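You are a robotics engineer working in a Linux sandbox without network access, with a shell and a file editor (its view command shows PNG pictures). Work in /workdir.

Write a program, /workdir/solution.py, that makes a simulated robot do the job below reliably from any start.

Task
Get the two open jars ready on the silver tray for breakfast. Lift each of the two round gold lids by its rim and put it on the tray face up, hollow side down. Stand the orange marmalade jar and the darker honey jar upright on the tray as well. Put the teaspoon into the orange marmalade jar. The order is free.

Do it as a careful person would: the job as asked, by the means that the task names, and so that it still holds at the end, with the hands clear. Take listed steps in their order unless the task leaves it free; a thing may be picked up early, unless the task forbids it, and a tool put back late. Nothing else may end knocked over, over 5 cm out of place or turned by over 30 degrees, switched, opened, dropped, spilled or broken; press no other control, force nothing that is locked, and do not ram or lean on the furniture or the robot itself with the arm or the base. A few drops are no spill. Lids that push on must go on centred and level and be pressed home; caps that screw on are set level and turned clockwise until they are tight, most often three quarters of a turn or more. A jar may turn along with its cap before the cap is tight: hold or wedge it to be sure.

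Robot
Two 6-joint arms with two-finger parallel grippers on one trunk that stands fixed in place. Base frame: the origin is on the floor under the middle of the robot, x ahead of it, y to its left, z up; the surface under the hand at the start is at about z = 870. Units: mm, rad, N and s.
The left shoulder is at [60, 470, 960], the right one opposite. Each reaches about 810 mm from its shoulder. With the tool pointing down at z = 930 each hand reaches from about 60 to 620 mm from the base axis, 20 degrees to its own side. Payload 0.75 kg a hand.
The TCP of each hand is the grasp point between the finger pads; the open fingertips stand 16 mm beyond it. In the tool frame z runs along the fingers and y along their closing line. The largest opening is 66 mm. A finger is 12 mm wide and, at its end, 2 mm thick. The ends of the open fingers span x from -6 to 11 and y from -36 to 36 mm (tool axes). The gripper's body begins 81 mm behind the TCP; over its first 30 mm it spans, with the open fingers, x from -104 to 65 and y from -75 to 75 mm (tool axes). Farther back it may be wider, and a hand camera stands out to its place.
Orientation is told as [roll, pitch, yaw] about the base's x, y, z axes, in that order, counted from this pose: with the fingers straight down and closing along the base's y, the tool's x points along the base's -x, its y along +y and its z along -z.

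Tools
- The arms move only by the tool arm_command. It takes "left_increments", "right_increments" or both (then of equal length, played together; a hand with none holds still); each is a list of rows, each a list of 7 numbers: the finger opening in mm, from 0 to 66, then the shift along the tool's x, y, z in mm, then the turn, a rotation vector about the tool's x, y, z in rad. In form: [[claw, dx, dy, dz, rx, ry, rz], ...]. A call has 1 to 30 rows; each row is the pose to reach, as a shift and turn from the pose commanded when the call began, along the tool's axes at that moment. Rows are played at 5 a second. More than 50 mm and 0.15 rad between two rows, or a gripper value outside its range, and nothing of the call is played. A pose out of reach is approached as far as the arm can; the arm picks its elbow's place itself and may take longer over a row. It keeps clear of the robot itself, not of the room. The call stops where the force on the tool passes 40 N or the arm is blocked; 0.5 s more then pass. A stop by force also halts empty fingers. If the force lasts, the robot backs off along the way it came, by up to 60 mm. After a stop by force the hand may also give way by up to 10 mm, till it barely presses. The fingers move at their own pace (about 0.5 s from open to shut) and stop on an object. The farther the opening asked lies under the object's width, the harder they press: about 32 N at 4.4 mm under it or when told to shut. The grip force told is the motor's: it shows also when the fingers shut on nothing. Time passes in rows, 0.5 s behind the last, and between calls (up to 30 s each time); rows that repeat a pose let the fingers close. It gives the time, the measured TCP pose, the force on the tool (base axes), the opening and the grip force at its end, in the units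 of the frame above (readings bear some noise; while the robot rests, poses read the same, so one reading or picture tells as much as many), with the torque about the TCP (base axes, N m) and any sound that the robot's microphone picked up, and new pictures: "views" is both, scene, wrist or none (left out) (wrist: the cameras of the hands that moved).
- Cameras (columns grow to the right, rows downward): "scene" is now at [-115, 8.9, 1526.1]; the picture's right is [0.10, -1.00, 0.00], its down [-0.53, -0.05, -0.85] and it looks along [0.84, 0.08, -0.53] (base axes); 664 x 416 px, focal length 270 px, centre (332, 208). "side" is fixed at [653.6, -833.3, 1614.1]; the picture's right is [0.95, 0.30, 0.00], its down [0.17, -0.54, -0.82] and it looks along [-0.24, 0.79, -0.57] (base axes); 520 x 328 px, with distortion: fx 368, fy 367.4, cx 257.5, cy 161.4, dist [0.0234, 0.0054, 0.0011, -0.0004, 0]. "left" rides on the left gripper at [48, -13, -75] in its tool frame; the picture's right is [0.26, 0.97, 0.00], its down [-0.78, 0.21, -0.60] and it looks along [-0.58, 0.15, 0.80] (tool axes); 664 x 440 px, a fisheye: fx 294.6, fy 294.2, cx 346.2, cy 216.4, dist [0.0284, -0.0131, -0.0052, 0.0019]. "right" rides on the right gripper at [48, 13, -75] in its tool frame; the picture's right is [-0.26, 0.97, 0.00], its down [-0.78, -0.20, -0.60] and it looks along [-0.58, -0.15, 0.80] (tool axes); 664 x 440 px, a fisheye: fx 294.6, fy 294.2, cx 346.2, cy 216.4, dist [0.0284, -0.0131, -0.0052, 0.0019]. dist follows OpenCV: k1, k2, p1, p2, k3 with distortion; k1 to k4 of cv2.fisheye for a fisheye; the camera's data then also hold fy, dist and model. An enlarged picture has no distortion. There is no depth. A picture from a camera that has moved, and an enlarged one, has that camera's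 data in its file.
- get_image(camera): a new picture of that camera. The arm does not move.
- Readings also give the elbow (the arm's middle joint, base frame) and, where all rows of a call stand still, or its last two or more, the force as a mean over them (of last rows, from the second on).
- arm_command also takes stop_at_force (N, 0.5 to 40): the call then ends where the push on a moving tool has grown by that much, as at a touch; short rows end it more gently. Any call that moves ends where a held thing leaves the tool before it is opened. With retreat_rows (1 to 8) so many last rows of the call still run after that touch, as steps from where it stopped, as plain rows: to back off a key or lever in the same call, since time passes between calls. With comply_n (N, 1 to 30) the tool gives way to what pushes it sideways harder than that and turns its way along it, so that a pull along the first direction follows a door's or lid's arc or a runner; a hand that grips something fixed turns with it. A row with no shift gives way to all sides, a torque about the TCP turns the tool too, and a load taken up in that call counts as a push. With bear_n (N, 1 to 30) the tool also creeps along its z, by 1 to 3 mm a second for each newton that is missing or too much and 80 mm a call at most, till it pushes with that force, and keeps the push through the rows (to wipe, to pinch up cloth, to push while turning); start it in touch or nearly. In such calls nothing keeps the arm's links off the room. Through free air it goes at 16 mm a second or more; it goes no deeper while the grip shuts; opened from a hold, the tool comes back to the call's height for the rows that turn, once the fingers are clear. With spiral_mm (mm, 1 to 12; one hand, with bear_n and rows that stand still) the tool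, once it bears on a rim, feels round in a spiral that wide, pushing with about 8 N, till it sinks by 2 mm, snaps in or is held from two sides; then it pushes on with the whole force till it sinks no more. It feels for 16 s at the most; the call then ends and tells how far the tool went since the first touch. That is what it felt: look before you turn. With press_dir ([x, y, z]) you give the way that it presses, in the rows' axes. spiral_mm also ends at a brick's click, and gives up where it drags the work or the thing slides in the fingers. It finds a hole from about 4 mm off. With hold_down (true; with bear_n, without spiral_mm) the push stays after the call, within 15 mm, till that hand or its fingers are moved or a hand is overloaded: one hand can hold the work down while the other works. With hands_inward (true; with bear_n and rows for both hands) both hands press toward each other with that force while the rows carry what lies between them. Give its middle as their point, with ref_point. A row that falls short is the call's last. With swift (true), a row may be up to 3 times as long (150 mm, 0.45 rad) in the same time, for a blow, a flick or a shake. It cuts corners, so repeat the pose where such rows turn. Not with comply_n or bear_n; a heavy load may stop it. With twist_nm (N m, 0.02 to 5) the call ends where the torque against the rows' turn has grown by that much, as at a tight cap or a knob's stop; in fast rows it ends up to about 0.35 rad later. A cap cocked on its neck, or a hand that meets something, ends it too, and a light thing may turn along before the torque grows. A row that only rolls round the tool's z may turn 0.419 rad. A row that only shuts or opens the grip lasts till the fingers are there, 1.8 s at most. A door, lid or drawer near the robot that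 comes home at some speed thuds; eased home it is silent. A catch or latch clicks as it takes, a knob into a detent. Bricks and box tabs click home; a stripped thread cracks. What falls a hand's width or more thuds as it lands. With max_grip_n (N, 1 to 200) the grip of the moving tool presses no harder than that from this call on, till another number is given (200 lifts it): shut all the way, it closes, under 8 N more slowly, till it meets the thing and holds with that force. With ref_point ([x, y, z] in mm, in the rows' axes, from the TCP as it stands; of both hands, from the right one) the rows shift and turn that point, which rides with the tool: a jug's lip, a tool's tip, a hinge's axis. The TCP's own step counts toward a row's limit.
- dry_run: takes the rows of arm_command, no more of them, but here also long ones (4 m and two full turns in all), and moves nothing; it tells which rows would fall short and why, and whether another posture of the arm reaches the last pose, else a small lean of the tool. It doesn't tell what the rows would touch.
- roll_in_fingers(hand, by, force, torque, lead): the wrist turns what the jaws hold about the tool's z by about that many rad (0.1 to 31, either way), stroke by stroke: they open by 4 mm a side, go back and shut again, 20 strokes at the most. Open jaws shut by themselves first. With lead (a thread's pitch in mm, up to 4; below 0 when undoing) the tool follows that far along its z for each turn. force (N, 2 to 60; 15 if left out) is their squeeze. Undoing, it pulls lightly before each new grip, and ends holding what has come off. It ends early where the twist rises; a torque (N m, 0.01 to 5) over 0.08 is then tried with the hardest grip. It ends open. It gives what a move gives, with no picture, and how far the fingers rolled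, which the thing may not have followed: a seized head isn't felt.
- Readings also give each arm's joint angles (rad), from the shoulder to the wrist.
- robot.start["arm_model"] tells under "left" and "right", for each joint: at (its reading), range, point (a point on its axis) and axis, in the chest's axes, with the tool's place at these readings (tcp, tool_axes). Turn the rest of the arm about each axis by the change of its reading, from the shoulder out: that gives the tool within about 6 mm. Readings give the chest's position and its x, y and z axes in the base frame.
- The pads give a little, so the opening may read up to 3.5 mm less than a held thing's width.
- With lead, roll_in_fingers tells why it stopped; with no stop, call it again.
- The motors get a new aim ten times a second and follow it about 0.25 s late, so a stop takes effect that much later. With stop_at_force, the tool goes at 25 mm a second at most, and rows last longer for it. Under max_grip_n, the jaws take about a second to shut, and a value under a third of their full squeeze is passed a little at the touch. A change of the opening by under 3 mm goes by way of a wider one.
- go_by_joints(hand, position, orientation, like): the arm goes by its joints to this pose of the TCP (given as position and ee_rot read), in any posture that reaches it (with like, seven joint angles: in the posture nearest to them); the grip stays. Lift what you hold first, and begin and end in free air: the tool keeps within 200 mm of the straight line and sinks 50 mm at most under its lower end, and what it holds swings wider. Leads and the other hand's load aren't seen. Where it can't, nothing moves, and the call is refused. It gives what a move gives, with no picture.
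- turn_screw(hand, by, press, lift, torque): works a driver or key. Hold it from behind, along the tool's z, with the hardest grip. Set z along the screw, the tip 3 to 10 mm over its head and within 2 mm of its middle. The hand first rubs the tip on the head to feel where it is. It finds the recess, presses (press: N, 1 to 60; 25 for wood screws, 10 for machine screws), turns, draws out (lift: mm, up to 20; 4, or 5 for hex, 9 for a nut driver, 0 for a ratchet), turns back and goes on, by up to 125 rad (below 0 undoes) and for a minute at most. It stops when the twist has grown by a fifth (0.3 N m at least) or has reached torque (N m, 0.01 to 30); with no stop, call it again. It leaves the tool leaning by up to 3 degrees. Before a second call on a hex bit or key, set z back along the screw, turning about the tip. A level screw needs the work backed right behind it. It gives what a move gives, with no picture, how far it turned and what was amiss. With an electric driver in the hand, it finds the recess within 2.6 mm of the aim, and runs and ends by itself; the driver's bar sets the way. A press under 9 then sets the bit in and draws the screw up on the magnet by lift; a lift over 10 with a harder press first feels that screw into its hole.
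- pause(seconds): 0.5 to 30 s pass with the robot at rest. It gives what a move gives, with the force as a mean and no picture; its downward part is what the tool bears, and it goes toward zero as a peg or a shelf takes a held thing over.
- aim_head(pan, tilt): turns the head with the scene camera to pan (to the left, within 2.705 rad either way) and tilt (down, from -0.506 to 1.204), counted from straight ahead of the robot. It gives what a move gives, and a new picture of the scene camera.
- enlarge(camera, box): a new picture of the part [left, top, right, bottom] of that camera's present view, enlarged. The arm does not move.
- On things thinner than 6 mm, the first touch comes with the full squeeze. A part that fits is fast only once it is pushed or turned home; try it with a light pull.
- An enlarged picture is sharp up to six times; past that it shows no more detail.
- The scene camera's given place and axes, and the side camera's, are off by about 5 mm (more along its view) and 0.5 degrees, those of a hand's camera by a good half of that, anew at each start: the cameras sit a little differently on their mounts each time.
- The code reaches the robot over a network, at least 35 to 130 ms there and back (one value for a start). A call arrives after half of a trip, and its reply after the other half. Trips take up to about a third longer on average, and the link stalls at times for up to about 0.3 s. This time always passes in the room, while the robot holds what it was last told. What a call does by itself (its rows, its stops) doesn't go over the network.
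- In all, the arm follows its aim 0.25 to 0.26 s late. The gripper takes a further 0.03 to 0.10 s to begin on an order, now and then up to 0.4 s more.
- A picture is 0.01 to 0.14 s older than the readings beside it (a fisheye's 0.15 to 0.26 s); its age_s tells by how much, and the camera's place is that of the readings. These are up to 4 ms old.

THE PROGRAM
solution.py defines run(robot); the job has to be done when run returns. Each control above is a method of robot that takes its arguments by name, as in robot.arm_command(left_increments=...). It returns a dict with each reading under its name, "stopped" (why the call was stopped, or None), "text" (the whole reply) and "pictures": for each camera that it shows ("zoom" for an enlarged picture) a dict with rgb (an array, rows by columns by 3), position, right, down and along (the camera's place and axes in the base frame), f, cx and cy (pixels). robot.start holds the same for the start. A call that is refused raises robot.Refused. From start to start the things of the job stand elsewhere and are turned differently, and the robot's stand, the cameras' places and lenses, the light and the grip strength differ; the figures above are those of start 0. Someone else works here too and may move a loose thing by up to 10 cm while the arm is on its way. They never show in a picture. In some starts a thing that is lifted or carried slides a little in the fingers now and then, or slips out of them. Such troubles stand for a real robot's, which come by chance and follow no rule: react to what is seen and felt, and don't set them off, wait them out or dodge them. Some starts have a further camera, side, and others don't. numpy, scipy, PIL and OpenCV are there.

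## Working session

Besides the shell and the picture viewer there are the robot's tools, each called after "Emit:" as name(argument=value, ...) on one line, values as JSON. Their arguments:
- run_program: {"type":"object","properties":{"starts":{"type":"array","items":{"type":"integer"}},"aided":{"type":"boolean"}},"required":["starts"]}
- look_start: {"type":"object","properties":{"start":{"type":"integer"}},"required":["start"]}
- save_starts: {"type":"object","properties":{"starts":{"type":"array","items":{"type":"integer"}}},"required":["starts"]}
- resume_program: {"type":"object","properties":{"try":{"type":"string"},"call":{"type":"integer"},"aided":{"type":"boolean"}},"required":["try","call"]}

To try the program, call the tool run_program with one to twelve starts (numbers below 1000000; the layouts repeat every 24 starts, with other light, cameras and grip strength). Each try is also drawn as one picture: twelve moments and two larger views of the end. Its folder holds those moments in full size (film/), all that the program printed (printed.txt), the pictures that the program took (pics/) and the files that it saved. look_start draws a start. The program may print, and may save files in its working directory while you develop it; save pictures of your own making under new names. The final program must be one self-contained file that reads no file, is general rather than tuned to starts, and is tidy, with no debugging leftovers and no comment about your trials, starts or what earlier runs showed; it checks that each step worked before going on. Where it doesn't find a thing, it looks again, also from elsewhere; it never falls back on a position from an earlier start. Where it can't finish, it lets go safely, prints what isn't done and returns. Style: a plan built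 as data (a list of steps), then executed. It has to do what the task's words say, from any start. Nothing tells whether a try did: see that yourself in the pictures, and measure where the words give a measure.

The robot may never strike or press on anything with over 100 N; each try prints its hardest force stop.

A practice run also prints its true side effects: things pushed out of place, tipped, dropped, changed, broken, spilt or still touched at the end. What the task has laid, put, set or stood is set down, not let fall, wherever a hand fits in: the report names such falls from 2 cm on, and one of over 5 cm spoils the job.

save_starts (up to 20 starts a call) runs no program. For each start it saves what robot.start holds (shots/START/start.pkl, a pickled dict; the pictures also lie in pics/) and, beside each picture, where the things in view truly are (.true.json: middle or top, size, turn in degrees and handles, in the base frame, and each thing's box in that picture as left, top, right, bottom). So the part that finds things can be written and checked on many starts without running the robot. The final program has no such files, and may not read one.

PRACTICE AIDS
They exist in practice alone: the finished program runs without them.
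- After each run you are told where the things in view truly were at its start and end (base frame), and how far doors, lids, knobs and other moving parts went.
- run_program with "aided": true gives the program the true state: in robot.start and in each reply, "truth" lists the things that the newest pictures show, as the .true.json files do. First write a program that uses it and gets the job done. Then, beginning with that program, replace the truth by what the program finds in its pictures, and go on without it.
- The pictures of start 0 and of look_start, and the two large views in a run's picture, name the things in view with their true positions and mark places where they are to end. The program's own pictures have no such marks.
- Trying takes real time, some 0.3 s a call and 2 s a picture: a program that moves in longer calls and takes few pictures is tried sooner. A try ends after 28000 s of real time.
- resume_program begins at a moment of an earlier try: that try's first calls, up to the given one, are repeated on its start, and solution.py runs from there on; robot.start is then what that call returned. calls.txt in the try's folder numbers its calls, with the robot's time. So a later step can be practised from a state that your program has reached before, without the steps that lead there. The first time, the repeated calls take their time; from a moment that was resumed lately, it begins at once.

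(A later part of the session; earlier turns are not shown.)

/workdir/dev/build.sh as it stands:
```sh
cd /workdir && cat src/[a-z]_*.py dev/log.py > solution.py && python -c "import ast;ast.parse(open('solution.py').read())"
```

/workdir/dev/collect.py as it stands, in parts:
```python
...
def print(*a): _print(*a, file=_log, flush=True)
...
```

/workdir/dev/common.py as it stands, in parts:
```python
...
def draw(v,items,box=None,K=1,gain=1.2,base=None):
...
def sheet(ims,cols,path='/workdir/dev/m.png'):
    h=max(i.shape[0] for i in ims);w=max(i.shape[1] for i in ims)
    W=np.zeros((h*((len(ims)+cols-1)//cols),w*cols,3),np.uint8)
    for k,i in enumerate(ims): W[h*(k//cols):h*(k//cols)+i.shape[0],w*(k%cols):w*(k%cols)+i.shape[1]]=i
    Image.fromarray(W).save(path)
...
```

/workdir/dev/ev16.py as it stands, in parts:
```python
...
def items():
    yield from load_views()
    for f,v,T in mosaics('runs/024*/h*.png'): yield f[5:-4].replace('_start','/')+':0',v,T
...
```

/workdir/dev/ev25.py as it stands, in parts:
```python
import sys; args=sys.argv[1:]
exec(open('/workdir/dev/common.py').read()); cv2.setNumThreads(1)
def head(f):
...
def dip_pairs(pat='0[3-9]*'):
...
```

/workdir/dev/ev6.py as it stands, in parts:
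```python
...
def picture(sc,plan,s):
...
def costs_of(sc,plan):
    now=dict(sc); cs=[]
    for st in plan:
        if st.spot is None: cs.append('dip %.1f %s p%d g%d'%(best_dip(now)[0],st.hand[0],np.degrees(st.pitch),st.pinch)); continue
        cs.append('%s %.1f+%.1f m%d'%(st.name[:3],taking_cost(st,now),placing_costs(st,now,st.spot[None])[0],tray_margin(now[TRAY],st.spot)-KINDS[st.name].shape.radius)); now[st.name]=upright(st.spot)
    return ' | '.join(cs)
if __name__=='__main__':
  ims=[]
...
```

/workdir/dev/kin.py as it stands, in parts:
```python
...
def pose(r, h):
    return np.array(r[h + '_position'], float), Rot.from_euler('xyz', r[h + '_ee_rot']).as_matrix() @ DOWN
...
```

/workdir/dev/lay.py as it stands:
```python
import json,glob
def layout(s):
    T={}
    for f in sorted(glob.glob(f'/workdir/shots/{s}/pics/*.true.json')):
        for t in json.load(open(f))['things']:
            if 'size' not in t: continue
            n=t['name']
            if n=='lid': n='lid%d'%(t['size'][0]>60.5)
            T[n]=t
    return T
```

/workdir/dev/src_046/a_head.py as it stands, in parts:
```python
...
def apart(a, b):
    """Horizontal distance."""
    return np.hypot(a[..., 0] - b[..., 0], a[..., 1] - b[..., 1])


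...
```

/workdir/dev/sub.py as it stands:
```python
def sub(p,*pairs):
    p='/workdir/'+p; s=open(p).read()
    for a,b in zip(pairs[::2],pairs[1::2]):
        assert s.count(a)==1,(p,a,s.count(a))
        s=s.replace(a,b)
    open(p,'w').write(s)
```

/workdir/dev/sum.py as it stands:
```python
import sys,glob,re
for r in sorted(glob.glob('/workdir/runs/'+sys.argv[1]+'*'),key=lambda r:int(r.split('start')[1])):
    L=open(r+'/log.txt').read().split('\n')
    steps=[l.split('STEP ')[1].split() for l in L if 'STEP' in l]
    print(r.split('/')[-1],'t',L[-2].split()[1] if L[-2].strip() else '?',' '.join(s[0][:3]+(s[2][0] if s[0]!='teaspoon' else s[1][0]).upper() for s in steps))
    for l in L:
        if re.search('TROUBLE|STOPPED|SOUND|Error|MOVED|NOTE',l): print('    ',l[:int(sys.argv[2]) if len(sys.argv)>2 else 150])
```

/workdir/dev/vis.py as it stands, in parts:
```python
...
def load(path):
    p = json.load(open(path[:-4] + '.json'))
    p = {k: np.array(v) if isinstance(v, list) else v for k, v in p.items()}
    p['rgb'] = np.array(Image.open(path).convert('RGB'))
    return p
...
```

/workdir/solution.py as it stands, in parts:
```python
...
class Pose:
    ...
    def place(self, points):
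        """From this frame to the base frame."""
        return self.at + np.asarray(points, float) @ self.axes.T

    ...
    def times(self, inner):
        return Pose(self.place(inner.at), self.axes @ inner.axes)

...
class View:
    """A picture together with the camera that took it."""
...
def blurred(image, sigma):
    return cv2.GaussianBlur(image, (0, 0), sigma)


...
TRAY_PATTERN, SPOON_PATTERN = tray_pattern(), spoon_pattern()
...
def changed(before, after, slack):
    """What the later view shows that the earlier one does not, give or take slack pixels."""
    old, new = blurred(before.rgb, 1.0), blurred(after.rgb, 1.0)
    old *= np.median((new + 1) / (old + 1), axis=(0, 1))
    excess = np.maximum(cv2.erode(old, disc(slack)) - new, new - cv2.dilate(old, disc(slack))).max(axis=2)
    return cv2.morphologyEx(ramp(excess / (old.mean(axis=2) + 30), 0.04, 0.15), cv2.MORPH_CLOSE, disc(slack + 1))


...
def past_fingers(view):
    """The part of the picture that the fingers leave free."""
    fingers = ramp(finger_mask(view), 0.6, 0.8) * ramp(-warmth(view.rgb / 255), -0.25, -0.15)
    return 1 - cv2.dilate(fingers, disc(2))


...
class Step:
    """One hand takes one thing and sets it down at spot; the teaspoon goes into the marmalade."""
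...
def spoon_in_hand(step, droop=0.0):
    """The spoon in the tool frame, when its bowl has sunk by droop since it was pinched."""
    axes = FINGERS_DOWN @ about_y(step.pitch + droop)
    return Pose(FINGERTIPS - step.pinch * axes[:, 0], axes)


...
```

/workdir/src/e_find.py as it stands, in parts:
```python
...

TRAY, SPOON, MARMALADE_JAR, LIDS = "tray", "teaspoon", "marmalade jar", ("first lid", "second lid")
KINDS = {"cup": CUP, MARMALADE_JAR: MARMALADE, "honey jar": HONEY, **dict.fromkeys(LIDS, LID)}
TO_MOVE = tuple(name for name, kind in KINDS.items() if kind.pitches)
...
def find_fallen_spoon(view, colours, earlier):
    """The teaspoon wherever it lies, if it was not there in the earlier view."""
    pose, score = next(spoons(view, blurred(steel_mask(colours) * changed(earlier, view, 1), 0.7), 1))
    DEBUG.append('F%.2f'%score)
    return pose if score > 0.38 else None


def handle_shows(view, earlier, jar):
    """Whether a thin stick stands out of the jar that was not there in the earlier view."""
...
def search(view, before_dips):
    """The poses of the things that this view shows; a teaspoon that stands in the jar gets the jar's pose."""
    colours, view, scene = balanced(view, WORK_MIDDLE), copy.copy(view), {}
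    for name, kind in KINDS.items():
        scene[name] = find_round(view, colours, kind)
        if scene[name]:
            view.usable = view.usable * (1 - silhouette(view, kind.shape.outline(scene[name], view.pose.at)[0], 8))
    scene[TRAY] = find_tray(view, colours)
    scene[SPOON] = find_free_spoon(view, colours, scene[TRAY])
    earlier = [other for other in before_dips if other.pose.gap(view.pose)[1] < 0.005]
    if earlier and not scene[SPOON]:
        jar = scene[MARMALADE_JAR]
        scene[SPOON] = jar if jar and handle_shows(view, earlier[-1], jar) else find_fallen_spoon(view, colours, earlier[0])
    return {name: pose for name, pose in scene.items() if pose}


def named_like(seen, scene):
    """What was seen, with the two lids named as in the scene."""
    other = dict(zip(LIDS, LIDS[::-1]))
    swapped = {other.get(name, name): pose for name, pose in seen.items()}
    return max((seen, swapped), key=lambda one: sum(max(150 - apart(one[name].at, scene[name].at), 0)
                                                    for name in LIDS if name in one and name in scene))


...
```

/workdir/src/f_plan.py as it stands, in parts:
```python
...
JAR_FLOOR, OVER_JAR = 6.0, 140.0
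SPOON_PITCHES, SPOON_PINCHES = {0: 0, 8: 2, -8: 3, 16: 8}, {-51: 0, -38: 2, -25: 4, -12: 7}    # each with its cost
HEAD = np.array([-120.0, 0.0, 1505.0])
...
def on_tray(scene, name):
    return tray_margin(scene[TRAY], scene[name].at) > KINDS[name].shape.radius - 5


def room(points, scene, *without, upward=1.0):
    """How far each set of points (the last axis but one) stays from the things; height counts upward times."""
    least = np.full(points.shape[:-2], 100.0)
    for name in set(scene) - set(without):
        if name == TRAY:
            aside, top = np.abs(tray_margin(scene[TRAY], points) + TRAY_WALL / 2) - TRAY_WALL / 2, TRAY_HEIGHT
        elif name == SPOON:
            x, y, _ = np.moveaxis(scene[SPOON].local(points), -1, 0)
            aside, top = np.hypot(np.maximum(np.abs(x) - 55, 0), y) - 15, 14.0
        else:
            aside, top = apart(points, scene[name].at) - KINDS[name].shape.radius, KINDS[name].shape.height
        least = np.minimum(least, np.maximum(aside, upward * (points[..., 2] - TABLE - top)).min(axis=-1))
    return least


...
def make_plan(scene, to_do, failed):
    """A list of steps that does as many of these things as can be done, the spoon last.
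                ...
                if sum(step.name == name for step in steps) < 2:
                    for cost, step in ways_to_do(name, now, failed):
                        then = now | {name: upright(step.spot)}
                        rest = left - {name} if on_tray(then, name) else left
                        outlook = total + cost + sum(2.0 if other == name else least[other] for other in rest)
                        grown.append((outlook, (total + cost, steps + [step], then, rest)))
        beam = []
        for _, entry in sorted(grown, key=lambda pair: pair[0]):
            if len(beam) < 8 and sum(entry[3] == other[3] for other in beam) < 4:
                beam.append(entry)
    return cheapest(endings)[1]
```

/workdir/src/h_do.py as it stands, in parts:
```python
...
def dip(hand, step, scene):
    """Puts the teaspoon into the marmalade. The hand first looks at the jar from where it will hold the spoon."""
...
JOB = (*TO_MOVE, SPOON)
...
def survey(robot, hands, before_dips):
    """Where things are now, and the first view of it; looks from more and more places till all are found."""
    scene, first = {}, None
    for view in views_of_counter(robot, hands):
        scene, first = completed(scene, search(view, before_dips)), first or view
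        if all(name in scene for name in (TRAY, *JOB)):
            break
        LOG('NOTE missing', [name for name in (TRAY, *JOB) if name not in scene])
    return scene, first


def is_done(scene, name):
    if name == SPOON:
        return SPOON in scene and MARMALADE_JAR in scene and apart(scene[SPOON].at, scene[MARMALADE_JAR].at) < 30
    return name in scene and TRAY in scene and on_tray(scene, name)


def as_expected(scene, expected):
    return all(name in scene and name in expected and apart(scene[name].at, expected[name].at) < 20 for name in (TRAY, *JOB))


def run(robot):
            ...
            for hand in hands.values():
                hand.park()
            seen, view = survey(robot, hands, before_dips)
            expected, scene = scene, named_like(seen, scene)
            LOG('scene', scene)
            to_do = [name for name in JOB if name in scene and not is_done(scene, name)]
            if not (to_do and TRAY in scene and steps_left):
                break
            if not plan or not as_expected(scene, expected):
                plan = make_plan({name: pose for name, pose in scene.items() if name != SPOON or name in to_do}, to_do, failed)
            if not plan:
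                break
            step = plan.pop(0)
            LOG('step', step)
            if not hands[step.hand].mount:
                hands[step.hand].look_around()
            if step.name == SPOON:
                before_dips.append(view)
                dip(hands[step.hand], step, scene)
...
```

```bash
cd /workdir && cat > /tmp/e4.py <<'EOF'
exec(open('dev/sub.py').read())
sub('src/e_find.py',
'''TRAY, SPOON, MARMALADE_JAR, LIDS = "tray", "teaspoon", "marmalade jar", ("first lid", "second lid")
''','''TRAY, MARMALADE_JAR, LIDS = "tray", "marmalade jar", ("first lid", "second lid")
SPOON, DIPPED_SPOON = "teaspoon", "teaspoon in the jar"
''',
'''    """The poses of the things that this view shows; a teaspoon that stands in the jar gets the jar's pose."""''',
'''    """The poses of the things that this view shows; before_dips are the head's views from before each dip."""''',
'''    if earlier and not scene[SPOON]:
        jar = scene[MARMALADE_JAR]
        scene[SPOON] = jar if jar and handle_shows(view, earlier[-1], jar) else find_fallen_spoon(view, colours, earlier[0])
''','''    if earlier and not scene[SPOON]:
        if scene[MARMALADE_JAR] and handle_shows(view, earlier[-1], scene[MARMALADE_JAR]):
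            scene[DIPPED_SPOON] = scene[MARMALADE_JAR]
        else:
            scene[SPOON] = find_fallen_spoon(view, colours, earlier[0])
''',
'''def named_like(seen, scene):''','''def alike(scene, other):
    """Whether the two scenes have the same things of the job in the same places."""
    names = (set(scene) | set(other)) & {TRAY, SPOON, *TO_MOVE}
    return all(name in scene and name in other and apart(scene[name].at, other[name].at) < 20 for name in names)


def named_like(seen, scene):''')
sub('src/f_plan.py',
'''        else:
            aside, top = apart(points, scene[name].at) - KINDS''','''        elif name == DIPPED_SPOON:
            aside, top = apart(points, scene[name].at) - 32, 145.0
        else:
            aside, top = apart(points, scene[name].at) - KINDS''',
'''            if len(beam) < 8 and sum(entry[3] == other[3] for other in beam) < 4:
                beam.append(entry)
''','''            rivals = [now for _, _, now, left in beam if left == entry[3]]
            if len(beam) < 10 and len(rivals) < 4 and not any(alike(entry[2], now) for now in rivals):
                beam.append(entry)
''')
sub('src/h_do.py',
'''        if all(name in scene for name in (TRAY, *JOB)):
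            break''','''        if all(name in scene or is_done(scene, name) for name in (TRAY, *JOB)):
            break''',
'''        return SPOON in scene and MARMALADE_JAR in scene and apart(scene[SPOON].at, scene[MARMALADE_JAR].at) < 30
    return name in scene and TRAY in scene and on_tray(scene, name)


def as_expected(scene, expected):
    return all(name in scene and name in expected and apart(scene[name].at, expected[name].at) < 20 for name in (TRAY, *JOB))
''','''        return DIPPED_SPOON in scene
    return name in TO_MOVE and name in scene and TRAY in scene and on_tray(scene, name)
''',
'''            if not plan or not as_expected(scene, expected):
                plan = make_plan({name: pose for name, pose in scene.items() if name != SPOON or name in to_do}, to_do, failed)
''','''            if not plan or not alike(scene, expected):
                plan = make_plan(scene, to_do, failed)
''')
EOF
python /tmp/e4.py && sh dev/build.sh && (OMP_NUM_THREADS=1 python dev/ev6.py $(seq 0 11) > /tmp/o0 2>&1 & OMP_NUM_THREADS=1 python dev/ev6.py $(seq 12 23) > /tmp/o1 2>&1; wait); cat /tmp/o0 /tmp/o1 | cut -c1-200
```

```text
0 9.2s 5 sec 0.0+3.5 m33 | fir 0.0+0.7 m61 | mar 0.0+0.6 m25 | hon 0.0+1.0 m31 | dip 0.0 l p0 g-51
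1 6.9s 5 fir 0.0+0.6 m61 | mar 0.0+1.3 m68 | sec 0.0+1.3 m33 | hon 0.0+1.1 m31 | dip 0.7 l p0 g-51
2 14.4s 5 fir 0.0+8.2 m33 | sec 0.0+0.7 m61 | hon 0.0+0.9 m41 | mar 0.0+11.1 m12 | dip 2.7 r p8 g-51
3 22.0s 6 fir 0.7+0.5 m37 | sec 0.4+0.5 m47 | hon 7.4+0.5 m27 | mar 0.0+2.6 m-113 | mar 0.0+0.8 m40 | dip 0.0 r p0 g-51
4 7.1s 5 hon 0.0+0.9 m31 | fir 0.0+0.7 m61 | mar 0.0+3.3 m26 | sec 0.0+1.4 m33 | dip 3.0 l p0 g-51
5 10.3s 5 hon 0.0+0.8 m31 | mar 0.0+1.2 m68 | sec 0.0+1.4 m33 | fir 0.0+5.0 m33 | dip 0.4 r p0 g-51
6 11.2s 6 mar 0.0+0.8 m26 | sec 2.9+0.7 m61 | hon 0.0+0.7 m31 | fir 0.0+1.0 m-129 | fir 0.0+1.5 m33 | dip 3.3 l p0 g-51
7 16.7s 5 fir 0.0+0.6 m61 | sec 0.0+0.6 m61 | mar 6.2+2.1 m25 | hon 9.6+0.7 m27 | dip 2.6 l p0 g-51
8 16.7s 6 sec 4.7+0.6 m61 | fir 0.3+0.6 m61 | mar 0.0+1.2 m26 | hon 0.0+0.8 m-112 | hon 0.0+3.9 m26 | dip 0.8 l p0 g-51
9 8.0s 5 fir 0.0+0.6 m61 | sec 0.0+0.7 m61 | hon 0.0+0.6 m31 | mar 0.0+2.7 m25 | dip 1.5 l p0 g-51
10 9.8s 5 sec 0.0+3.7 m33 | fir 1.3+0.7 m61 | mar 0.0+0.6 m25 | hon 0.0+5.2 m31 | dip 0.0 l p0 g-51
11 13.8s 5 fir 0.0+2.5 m33 | sec 0.0+0.6 m61 | hon 0.0+0.8 m41 | mar 0.0+1.2 m30 | dip 4.1 l p0 g-51
12 16.9s 5 fir 0.0+0.6 m47 | hon 0.0+0.9 m30 | sec 0.0+0.8 m61 | mar 9.2+0.9 m26 | dip 1.4 r p0 g-51
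13 10.3s 6 hon 0.0+0.9 m26 | fir 0.1+0.7 m61 | mar 0.0+0.9 m25 | sec 0.0+0.5 m-115 | sec 0.0+1.7 m33 | dip 0.4 l p0 g-51
14 8.9s 5 sec 0.0+2.3 m33 | fir 0.0+0.7 m61 | mar 0.0+0.8 m25 | hon 0.0+1.5 m31 | dip 0.0 l p0 g-51
15 12.0s 6 sec 2.6+0.5 m37 | fir 0.3+0.7 m61 | mar 0.0+0.6 m40 | hon 0.0+0.8 m-112 | hon 0.0+1.5 m27 | dip 0.0 l p0 g-51
16 12.3s 6 hon 6.4+0.7 m31 | mar 0.0+1.0 m40 | fir 0.2+1.6 m37 | sec 0.0+0.5 m-115 | sec 0.0+1.7 m33 | dip 0.5 l p0 g-51
17 9.7s 5 fir 0.0+3.5 m33 | hon 0.0+0.5 m31 | sec 0.0+1.2 m33 | mar 0.0+4.2 m26 | dip 1.4 r p0 g-51
18 10.1s 5 mar 0.0+0.6 m40 | sec 0.0+5.2 m33 | fir 0.1+1.5 m33 | hon 0.0+9.4 m31 | dip 0.0 l p0 g-51
19 14.1s 5 fir 0.0+1.9 m37 | sec 0.0+4.7 m33 | hon 0.0+9.6 m27 | mar 0.0+0.6 m40 | dip 1.4 l p0 g-51
20 9.1s 5 fir 0.0+0.7 m61 | sec 0.0+3.9 m33 | hon 0.0+4.3 m27 | mar 0.0+0.7 m40 | dip 1.4 l p0 g-51
21 6.8s 5 sec 0.0+2.5 m33 | hon 0.0+0.8 m31 | mar 0.0+1.2 m82 | fir 0.0+1.3 m33 | dip 6.2 l p-8 g-38
22 11.8s 5 sec 0.0+3.3 m33 | fir 0.0+0.6 m61 | hon 0.0+0.8 m31 | mar 0.0+1.0 m26 | dip 0.4 l p0 g-51
23 19.5s 5 sec 0.0+0.6 m61 | fir 0.8+7.4 m33 | hon 0.0+1.0 m41 | mar 0.0+4.1 m12 | dip 8.6 l p0 g-51
```

```bash
cd /workdir && cat > dev/ev28.py <<'EOF'
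import sys; sys.argv=['x']; __name__='x'
exec(open('/workdir/dev/ev6.py').read())
exec(open('/workdir/dev/ev25.py').read().split("if __name__")[0])
ims=[]
for tag,(a,Ta),(b,Tb) in dip_pairs('04[56]'):
    if not any(x in tag for x in ('start76','start77','start82')): continue
    sc=search(b,[a]); t0=time.time(); plan=make_plan(sc,[SPOON],[])
    print(tag,'%.1fs'%(time.time()-t0),len(plan),costs_of(sc,plan)); ims.append(picture(sc,plan,tag[9:]))
sheet(ims,4)
EOF
python dev/ev28.py; ls dev/exp_*; cat dev/exp_drop.py 2>/dev/null | head -40
```

```text
045_start76:130 0.0s 1 dip 12.7 l p0 g-12
045_start77:128 0.0s 1 dip 0.4 r p0 g-51
045_start82:145 27.6s 5 sec 2.6+3.0 m33 | hon 0.0+2.1 m55 | fir 0.7+2.8 m33 | mar 0.0+3.8 m12 | dip 18.1 l p-8 g-12
046_start76:3 14.8s 0 
dev/exp_slip.py
dev/exp_slip2.py
dev/exp_slip3.py
dev/exp_views.py
```

View /workdir/dev/m.png

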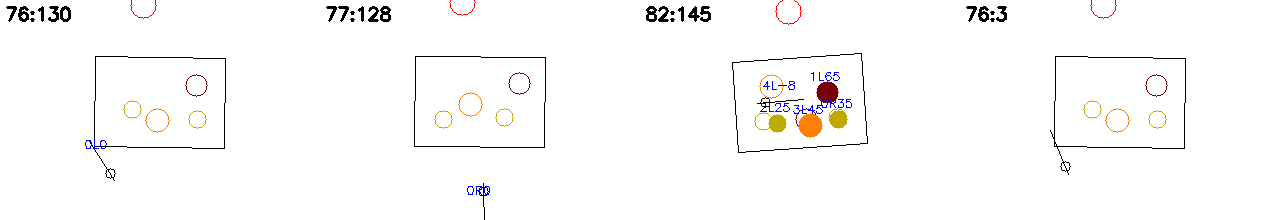

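```bash
cd /workdir && python - <<'EOF'
exec(open('dev/sub.py').read())
sub('src/f_plan.py','{-51: 0, -38: 2, -25: 4, -12: 7}','{-51: 0, -38: 2, -25: 4, -12: 7, 0: 12}')
EOF
python dev/ev28.py; sh dev/build.sh; cat dev/exp_slip3.py
```

```text
045_start76:130 0.0s 1 dip 12.7 l p0 g-12
045_start77:128 0.0s 1 dip 0.4 r p0 g-51
045_start82:145 21.9s 5 sec 2.6+3.0 m33 | hon 0.0+2.1 m55 | fir 0.7+2.8 m33 | mar 0.0+3.8 m12 | dip 18.1 l p-8 g-12
046_start76:3 21.3s 1 dip 21.4 l p0 g0
def run(robot):
    if robot.start.get('truth'): _note_truth(robot.start['truth'])
    robot=_Spy(robot)
    hand=Arm(robot,'left')
    hand.aim=skeleton('left', hand.joints - lag(hand.joints, 0, 0))[2]
    hand.grip(OPEN)
    def shot(tag):
        r=robot.get_image(camera='left'); Image.fromarray(r['pictures']['left']['rgb']).save(tag+'_w.png')
        t=_truth(MARMALADE_JAR,hand.pose.at)
        print(tag,_STATE['t'],'w',hand.width,hand.pose.at,t['centre'],t['foot_top_z'],t['tilt'], _STATE['reply'].get('left_grip_force'))
    base=hand.pose
    hand.go(base.shifted(-5*UP),3.0); hand.relax(); hand.grip(0.0)
    shot('a')
    base=hand.pose
    for k in range(6):
        hand.load=1.0
        try: hand.rise(base.shifted((k+1)*6*UP),4.0)
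        except Trouble as e: print(e)
        shot('c%d'%k)
    for k in range(4):
        hand.note(robot.pause(seconds=1.0)); shot('d%d'%k)
```

Emit:
run_program(starts=[76,77,82,73], aided=true)

```text
start 76: the program ran to its end; ended at 344 s after 187 calls; force stops 0; side effects: none; picture: runs/047_start76/film.png
truly, at the start (base frame, mm): lid middle [470.0, 200.0, 877.0], turned 180.0 degrees; baking tray middle [560.0, -60.0, 879.0], turned -90.0 degrees; lid middle [470.0, -320.0, 877.0], turned 180.0 degrees; honey jar middle [639.0, -460.0, 918.0], turned 69.0 degrees; orange marmalade jar middle [579.0, 256.0, 921.0], turned -62.0 degrees; teaspoon middle [340.0, 93.0, 877.0], turned -159.0 degrees
truly, at the end (base frame, mm): lid middle [533.0, 22.0, 881.0], turned 171.0 degrees; baking tray middle [560.0, -60.0, 879.0], turned -90.0 degrees; lid middle [506.0, -173.0, 881.0], turned -167.0 degrees; honey jar middle [605.0, -170.0, 922.0], turned 100.0 degrees; orange marmalade jar middle [501.0, -55.0, 925.0], turned -90.0 degrees; teaspoon middle [583.0, -46.0, 881.0], turned -123.0 degrees; hob power key middle [399.0, -925.0, 874.0], slid to -0.0 (shut 0.0, open 2.0)
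truly, parts that move: hob power key slides from 0 (shut) to 2 (open) mm: -0 at the start, -0 to -0 on the way, -0 at the end; island upper wide drawer slides from 0 (shut) to 430 (open) mm: 0 at the start, 0 to 0 on the way, 0 at the end
Not done: teaspoon (not found)

start 77: the program ran to its end; ended at 383 s after 194 calls; force stops 0; side effects: none; picture: runs/047_start77/film.png
truly, at the start (base frame, mm): lid middle [470.0, 205.0, 877.0], turned -180.0 degrees; baking tray middle [560.0, -55.0, 879.0], turned -90.0 degrees; lid middle [470.0, -315.0, 877.0], turned -180.0 degrees; honey jar middle [584.0, -445.0, 918.0], turned 123.0 degrees; orange marmalade jar middle [624.0, 350.0, 921.0], turned -155.0 degrees; teaspoon middle [327.0, -49.0, 877.0], turned 44.0 degrees
truly, at the end (base frame, mm): lid middle [500.0, 50.0, 881.0], turned 169.0 degrees; baking tray middle [560.0, -55.0, 879.0], turned -90.0 degrees; lid middle [509.0, -169.0, 881.0], turned -169.0 degrees; honey jar middle [609.0, -172.0, 922.0], turned 147.0 degrees; orange marmalade jar middle [537.0, -39.0, 925.0], turned 172.0 degrees; teaspoon middle [550.0, -37.0, 944.0], turned -96.0 degrees; hob power key middle [399.0, -875.0, 874.0], slid to -0.0 (shut 0.0, open 2.0); hob minus key middle [399.0, -915.0, 874.0], slid to -0.0 (shut 0.0, open 2.0)
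truly, parts that move: hob power key slides from 0 (shut) to 2 (open) mm: -0 at the start, -0 to -0 on the way, -0 at the end; hob minus key slides from 0 (shut) to 2 (open) mm: -0 at the start, -0 to -0 on the way, -0 at the end; island upper wide drawer slides from 0 (shut) to 430 (open) mm: 0 at the start, 0 to 0 on the way, 0 at the end
Lids and jars are on the tray, the teaspoon is in the marmalade.

start 82: the program ran to its end; ended at 303 s after 161 calls; force stops 0; side effects: none; picture: runs/047_start82/film.png
truly, at the start (base frame, mm): lid middle [470.0, 355.0, 877.0], turned -180.0 degrees; baking tray middle [571.0, 110.0, 879.0], turned -87.0 degrees; lid middle [470.0, -165.0, 877.0], turned -180.0 degrees; honey jar middle [653.0, -224.0, 918.0], turned 177.0 degrees; orange marmalade jar middle [638.0, 389.0, 921.0], turned -83.0 degrees; teaspoon middle [321.0, 130.0, 877.0], turned 21.0 degrees
truly, at the end (base frame, mm): lid middle [543.0, 131.0, 881.0], turned 161.0 degrees; baking tray middle [571.0, 110.0, 879.0], turned -87.0 degrees; lid middle [524.0, -6.0, 881.0], turned -172.0 degrees; honey jar middle [618.0, -6.0, 922.0], turned -166.0 degrees; orange marmalade jar middle [628.0, 193.0, 925.0], turned -100.0 degrees; teaspoon middle [632.0, 186.0, 944.0], turned 115.0 degrees; hob power key middle [399.0, -875.0, 874.0], slid to -0.0 (shut 0.0, open 2.0); hob minus key middle [399.0, -915.0, 874.0], slid to -0.0 (shut 0.0, open 2.0)
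truly, parts that move: hob power key slides from 0 (shut) to 2 (open) mm: -0 at the start, -0 to -0 on the way, -0 at the end; hob minus key slides from 0 (shut) to 2 (open) mm: -0 at the start, -0 to -0 on the way, -0 at the end; island upper wide drawer slides from 0 (shut) to 430 (open) mm: 0 at the start, 0 to 0 on the way, 0 at the end
Lids and jars are on the tray, the teaspoon is in the marmalade.

start 73: the program ran to its end; ended at 351 s after 185 calls; force stops 0; side effects: none; picture: runs/047_start73/film.png
truly, at the start (base frame, mm): lid middle [470.0, 274.0, 877.0], turned -180.0 degrees; baking tray middle [560.0, 14.0, 879.0], turned -90.0 degrees; lid middle [470.0, -246.0, 877.0], turned -180.0 degrees; honey jar middle [619.0, -357.0, 918.0], turned 115.0 degrees; orange marmalade jar middle [709.0, 302.0, 921.0], turned -144.0 degrees; teaspoon middle [325.0, 20.0, 877.0], turned -54.0 degrees
truly, at the end (base frame, mm): lid middle [527.0, 94.0, 881.0], turned 166.0 degrees; baking tray middle [560.0, 14.0, 879.0], turned -90.0 degrees; lid middle [504.0, -95.0, 881.0], turned -168.0 degrees; honey jar middle [613.0, -84.0, 922.0], turned 139.0 degrees; orange marmalade jar middle [547.0, 3.0, 925.0], turned -174.0 degrees; teaspoon middle [558.0, -2.0, 944.0], turned 89.0 degrees; hob power key middle [399.0, -775.0, 874.0], slid to -0.0 (shut 0.0, open 2.0); hob minus key middle [399.0, -815.0, 874.0], slid to -0.0 (shut 0.0, open 2.0); hob plus key middle [399.0, -855.0, 874.0], slid to -0.0 (shut 0.0, open 2.0); hob one zone key middle [399.0, -915.0, 874.0], slid to -0.0 (shut 0.0, open 2.0)
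truly, parts that move: hob power key slides from 0 (shut) to 2 (open) mm: -0 at the start, -0 to -0 on the way, -0 at the end; hob minus key slides from 0 (shut) to 2 (open) mm: -0 at the start, -0 to -0 on the way, -0 at the end; hob plus key slides from 0 (shut) to 2 (open) mm: -0 at the start, -0 to -0 on the way, -0 at the end; hob one zone key slides from 0 (shut) to 2 (open) mm: -0 at the start, -0 to -0 on the way, -0 at the end; island upper wide drawer slides from 0 (shut) to 430 (open) mm: 0 at the start, 0 to 0 on the way, 0 at the end
Lids and jars are on the tray, the teaspoon is in the marmalade.
```

```bash
cd /workdir && python dev/sum.py 047 140; for s in 76 77; do grep -A22 "STEP teaspoon" runs/047_start$s/log.txt | cut -c1-150 | head -24; grep scene runs/047_start$s/log.txt | tail -1 | grep -o "[HF][0-9.]\{4\}" | tr '\n' ' '; echo; done; sed -n 125,150p runs/047_start76/calls.txt | cut -c1-150
```

```text
047_start73 t 351 secL marL firR honR honR teaL
     110   203 STOPPED stopped in row 7 (right hand): the held thing left the tool; the commanded pose is now the measured one
     114   211 TROUBLE the right arm was stopped: stopped in row 7 (right hand): the held thing left the tool; the commanded pose is now the meas
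     166   310 MOVED teaspoon [325.0, 20.0, 877.0] -> [327.0, 21.0, 877.0] yaw -54.0 -> -55.0 tilt 7
047_start76 t 344 honR secL firR marL teaL
     165   302 NOTE missing ['teaspoon']
     168   308 NOTE missing ['teaspoon']
     171   312 NOTE missing ['teaspoon']
     179   326 NOTE missing ['teaspoon']
     179   326 NOTE missing ['teaspoon']
     179   326 NOTE missing ['teaspoon']
     187   344 NOTE missing ['teaspoon']
     187   344 NOTE missing ['teaspoon']
     187   344 NOTE missing ['teaspoon']
047_start77 t 383 marL honR marL secL firR teaR
      27    63 TROUBLE the marmalade jar is not in the left hand
047_start82 t 303 firR secL marL honR teaL
127   227 STEP teaspoon left 0 0.0 0.0 -51
130   242  sight marmalade jar sup 0.90 vis 1.00 cov 0.83 at [494.2 -64.4 885.3] moved [-13.   -3.3  15.3] tilt [-1.2  3.1] mount 1.00 true [501.0, -5
132   244  sight marmalade jar sup 0.91 vis 1.00 cov 0.82 at [494.4 -64.7 884.9] moved [ 0.3 -0.3 -0.4] tilt [-2.2  2.8] mount 1.00 true [501.0, -55.0
137   253  spoon 0.70 [333.5  82.  872. ] moved [-10.  -6.   2.] yaw -156.6 true [340.0, 93.0] foot [870.0, 884.0] tilt 0 yaw -159.0
139   255  spoon 0.74 [334.5  85.  872. ] moved [1. 3. 0.] yaw -156.6 true [340.0, 93.0] foot [870.0, 884.0] tilt 0 yaw -159.0
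145   262   touch [  0.1  -3.4  -6.8 -13.  -15.1 -15.4]
147   265   spoon gripped err [ 2.  -0.  -0.5] deg [-0.1 -0.8 -0. ] w 8.2 F [7.7 0.  1.6] q [-0.85, 0.52, 1.39, 0.0, 1.21, 1.88]
148   267   look spoon lifted true [341.0, 92.0] foot [899.0, 913.0] tilt 0 yaw -158.0
151   275   pair 0.65 tilt 76 [ 6.   1.  15.9] true [534.0, -78.0] foot [1008.0, 1150.0] tilt 89 yaw -149.0
152   277   dip err [-1.1 -0.6 -0.3] deg [0.2 0.2 0.1] w 8.2 F [27.3  0.1  3.4] q [-0.86, 0.56, 1.09, -0.0, 0.17, 2.97]
152   277   look dip true [523.0, -80.0] foot [978.0, 1121.0] tilt 89 yaw -152.0
153   277   below 1.00 area 723
154   279   dip err [ 0.1 -0.6 -0.2] deg [-0.1  0.1  0.1] w 8.2 F [26.  -1.6  1.1] q [-0.87, 0.56, 1.22, -0.0, 0.05, 2.97]
154   279   look dip true [517.0, -84.0] foot [944.0, 1087.0] tilt 95 yaw -105.0
155   282   dip err [ 0.8 -0.7  2.1] deg [0.  0.1 0.1] w 8.2 F [ 4.4 -1.2  6.5] q [-0.88, 0.62, 1.34, -0.0, -0.14, 2.97]
155   282   look dip true [517.0, -91.0] foot [879.0, 1021.0] tilt 103 yaw -78.0
159   289   look spoon left true [583.0, -46.0] foot [870.0, 893.0] tilt 18 yaw -123.0
165   302 NOTE missing ['teaspoon']
168   308 NOTE missing ['teaspoon']
171   312 NOTE missing ['teaspoon']
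179   326 NOTE missing ['teaspoon']
179   326 NOTE missing ['teaspoon']
179   326 NOTE missing ['teaspoon']
H0.06 F0.26 
153   301 STEP teaspoon right 0 0.0 0.0 -51
156   313  sight marmalade jar sup 0.99 vis 1.00 cov 0.69 at [541.9 -35.9 881.2] moved [-7.2 -2.8 11.2] tilt [ 0.2 -0.3] mount 1.00 true [536.0, -38.0
158   315  sight marmalade jar sup 0.99 vis 1.00 cov 0.72 at [544.2 -35.6 882.1] moved [2.3 0.3 0.9] tilt [-0.9 -0.1] mount 1.00 true [536.0, -38.0] f
164   329  spoon 0.77 [331.5 -37.5 872. ] moved [-1.  5.  2.] yaw 47.7 true [327.0, -49.0] foot [870.0, 884.0] tilt 0 yaw 44.0
166   331  spoon 0.78 [327.5 -37.5 872. ] moved [-4.  0.  0.] yaw 48.6 true [327.0, -49.0] foot [870.0, 884.0] tilt 0 yaw 44.0
173   340   touch [ -0.1  -3.9  -7.7 -11.  -15.1 -16.2 -16.2]
175   343   spoon gripped err [ 0.3  1.4 -1.1] deg [ 0.3 -0.2 -0.4] w 8.4 F [-8.8 -0.7 -0.2] q [1.04, 0.45, 1.52, -0.01, 1.17, 0.2]
176   345   look spoon lifted true [326.0, -48.0] foot [898.0, 914.0] tilt 3 yaw 45.0
180   357   pair 1.25 tilt 75 [ 6.  -1.  15.8] true [558.0, -19.0] foot [1013.0, 1155.0] tilt 77 yaw -117.0
181   360   dip err [ 0.9 -1.8  0.4] deg [-0.  -0.1 -0.2] w 8.4 F [22.5  0.3  2.6] q [0.76, 0.42, 1.34, 0.0, 0.06, 2.97]
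181   360   look dip true [554.0, -24.0] foot [986.0, 1127.0] tilt 77 yaw -117.0
182   360   below 0.90 area 2288
183   362   dip err [0.5 2.2 0.3] deg [ 0.2 -0.2  0.1] w 8.4 F [3.  0.7 6.6] q [0.76, 0.42, 1.45, 0.0, -0.06, 2.97]
183   362   look dip true [553.0, -34.0] foot [952.0, 1092.0] tilt 77 yaw -122.0
184   365   dip err [-0.7  0.2  0.6] deg [ 0.  -0.3  0.2] w 8.4 F [0.4 1.4 5.6] q [0.75, 0.5, 1.57, -0.0, -0.26, 2.97]
184   365   look dip true [554.0, -42.0] foot [883.0, 1024.0] tilt 77 yaw -120.0
188   372   look spoon left true [550.0, -37.0] foot [873.0, 1015.0] tilt 77 yaw -96.0
194   383 scene sec [511.  57.][11.  7.] hon [ 619. -168.][10.  4.] tra [564. -50.][4. 5.] mar [521. -32.][-16.   7.] cup [863.   1.] fir [ 517. -165.
H1.00 
125 226.7 s aim_head
126 226.8 s enlarge
127 226.8 s enlarge
128 236.9 s arm_command
129 242.0 s arm_command
130 242.1 s get_image
131 243.9 s arm_command
132 243.9 s get_image
133 245.9 s arm_command
134 246.0 s get_image
135 251.0 s arm_command
136 253.1 s arm_command
137 253.2 s get_image
138 255.2 s arm_command
139 255.3 s get_image
140 256.8 s arm_command
141 257.9 s arm_command
142 259.1 s arm_command
143 260.2 s arm_command
144 261.4 s arm_command
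145 262.5 s arm_command
146 263.5 s arm_command
147 265.1 s arm_command
148 267.0 s arm_command
149 270.0 s arm_command
150 275.0 s arm_command
```

```bash
cd /workdir && cat > dev/ev24.py <<'EOF'
import sys; args=sys.argv[1:]
exec(open('/workdir/dev/common.py').read()); cv2.setNumThreads(1)
def pairs(pat='0[3-9]*'):
    for f in sorted(glob.glob('/workdir/runs/%s/p*.pkl'%pat),key=lambda f:(f.split('/')[-2][:3],int(f.split('start')[1].split('/')[0]))):
        P=pickle.load(open(f,'rb')); tag=f.split('/')[-2]
        if tag.startswith('040'): continue
        def V(rgb,p): return View(dict(rgb=rgb,f=P['cam'][0][0],fy=P['cam'][0][1],cx=P['cam'][1][0],cy=P['cam'][1][1],model='fisheye',dist=P['cam'][2],right=[1,0,0],down=[0,1,0],along=[0,0,1],position=[0,0,0]),Pose(*p))
        L=open(os.path.dirname(f)+'/log.txt').read().split('\n'); c=int(f[-7:-4])
        st=[l for l in L if 'STEP teaspoon' in l and int(l.split()[0])<c][-1].split()
        grip=float(st[-1]) if st[-1]!='None' else -51. if '(-51.0' in open(os.path.dirname(f)+'/solution.py').read() else -43.
        yield tag[:3]+tag[9:],V(P['a'],P['pa']),V(P['b'],P['pb']),Pose(*P['tool']),Step(SPOON,P['hand'],np.radians(float(st[5])),pinch=grip),P['truth'].get('teaspoon')
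if __name__=='__main__':
  ims=[]
  for tag,a,b,tool,step,t in pairs():
    if tag in args:
        mask = blurred((2 * changed(a, b, 3) - 1) * past_fingers(a), 1.0)
        box=(250,130,170,260); P=SPOON_PATTERN[0][SPOON_PATTERN[1]<0]
        it=[(tool.times(spoon_in_hand(step,d)).place(P),c) for d,c in ((0,(0,255,0)),(0.24,(255,0,255)))]
        ims+=[draw(a,[],box,2,1),draw(b,[],box,2,1),draw(b,it,box,2,base=(mask+1)/2)]
  sheet(ims,6)
EOF
python dev/ev24.py 04776 04573 04582 04777 04773 04782
```

```text
(no output)
```

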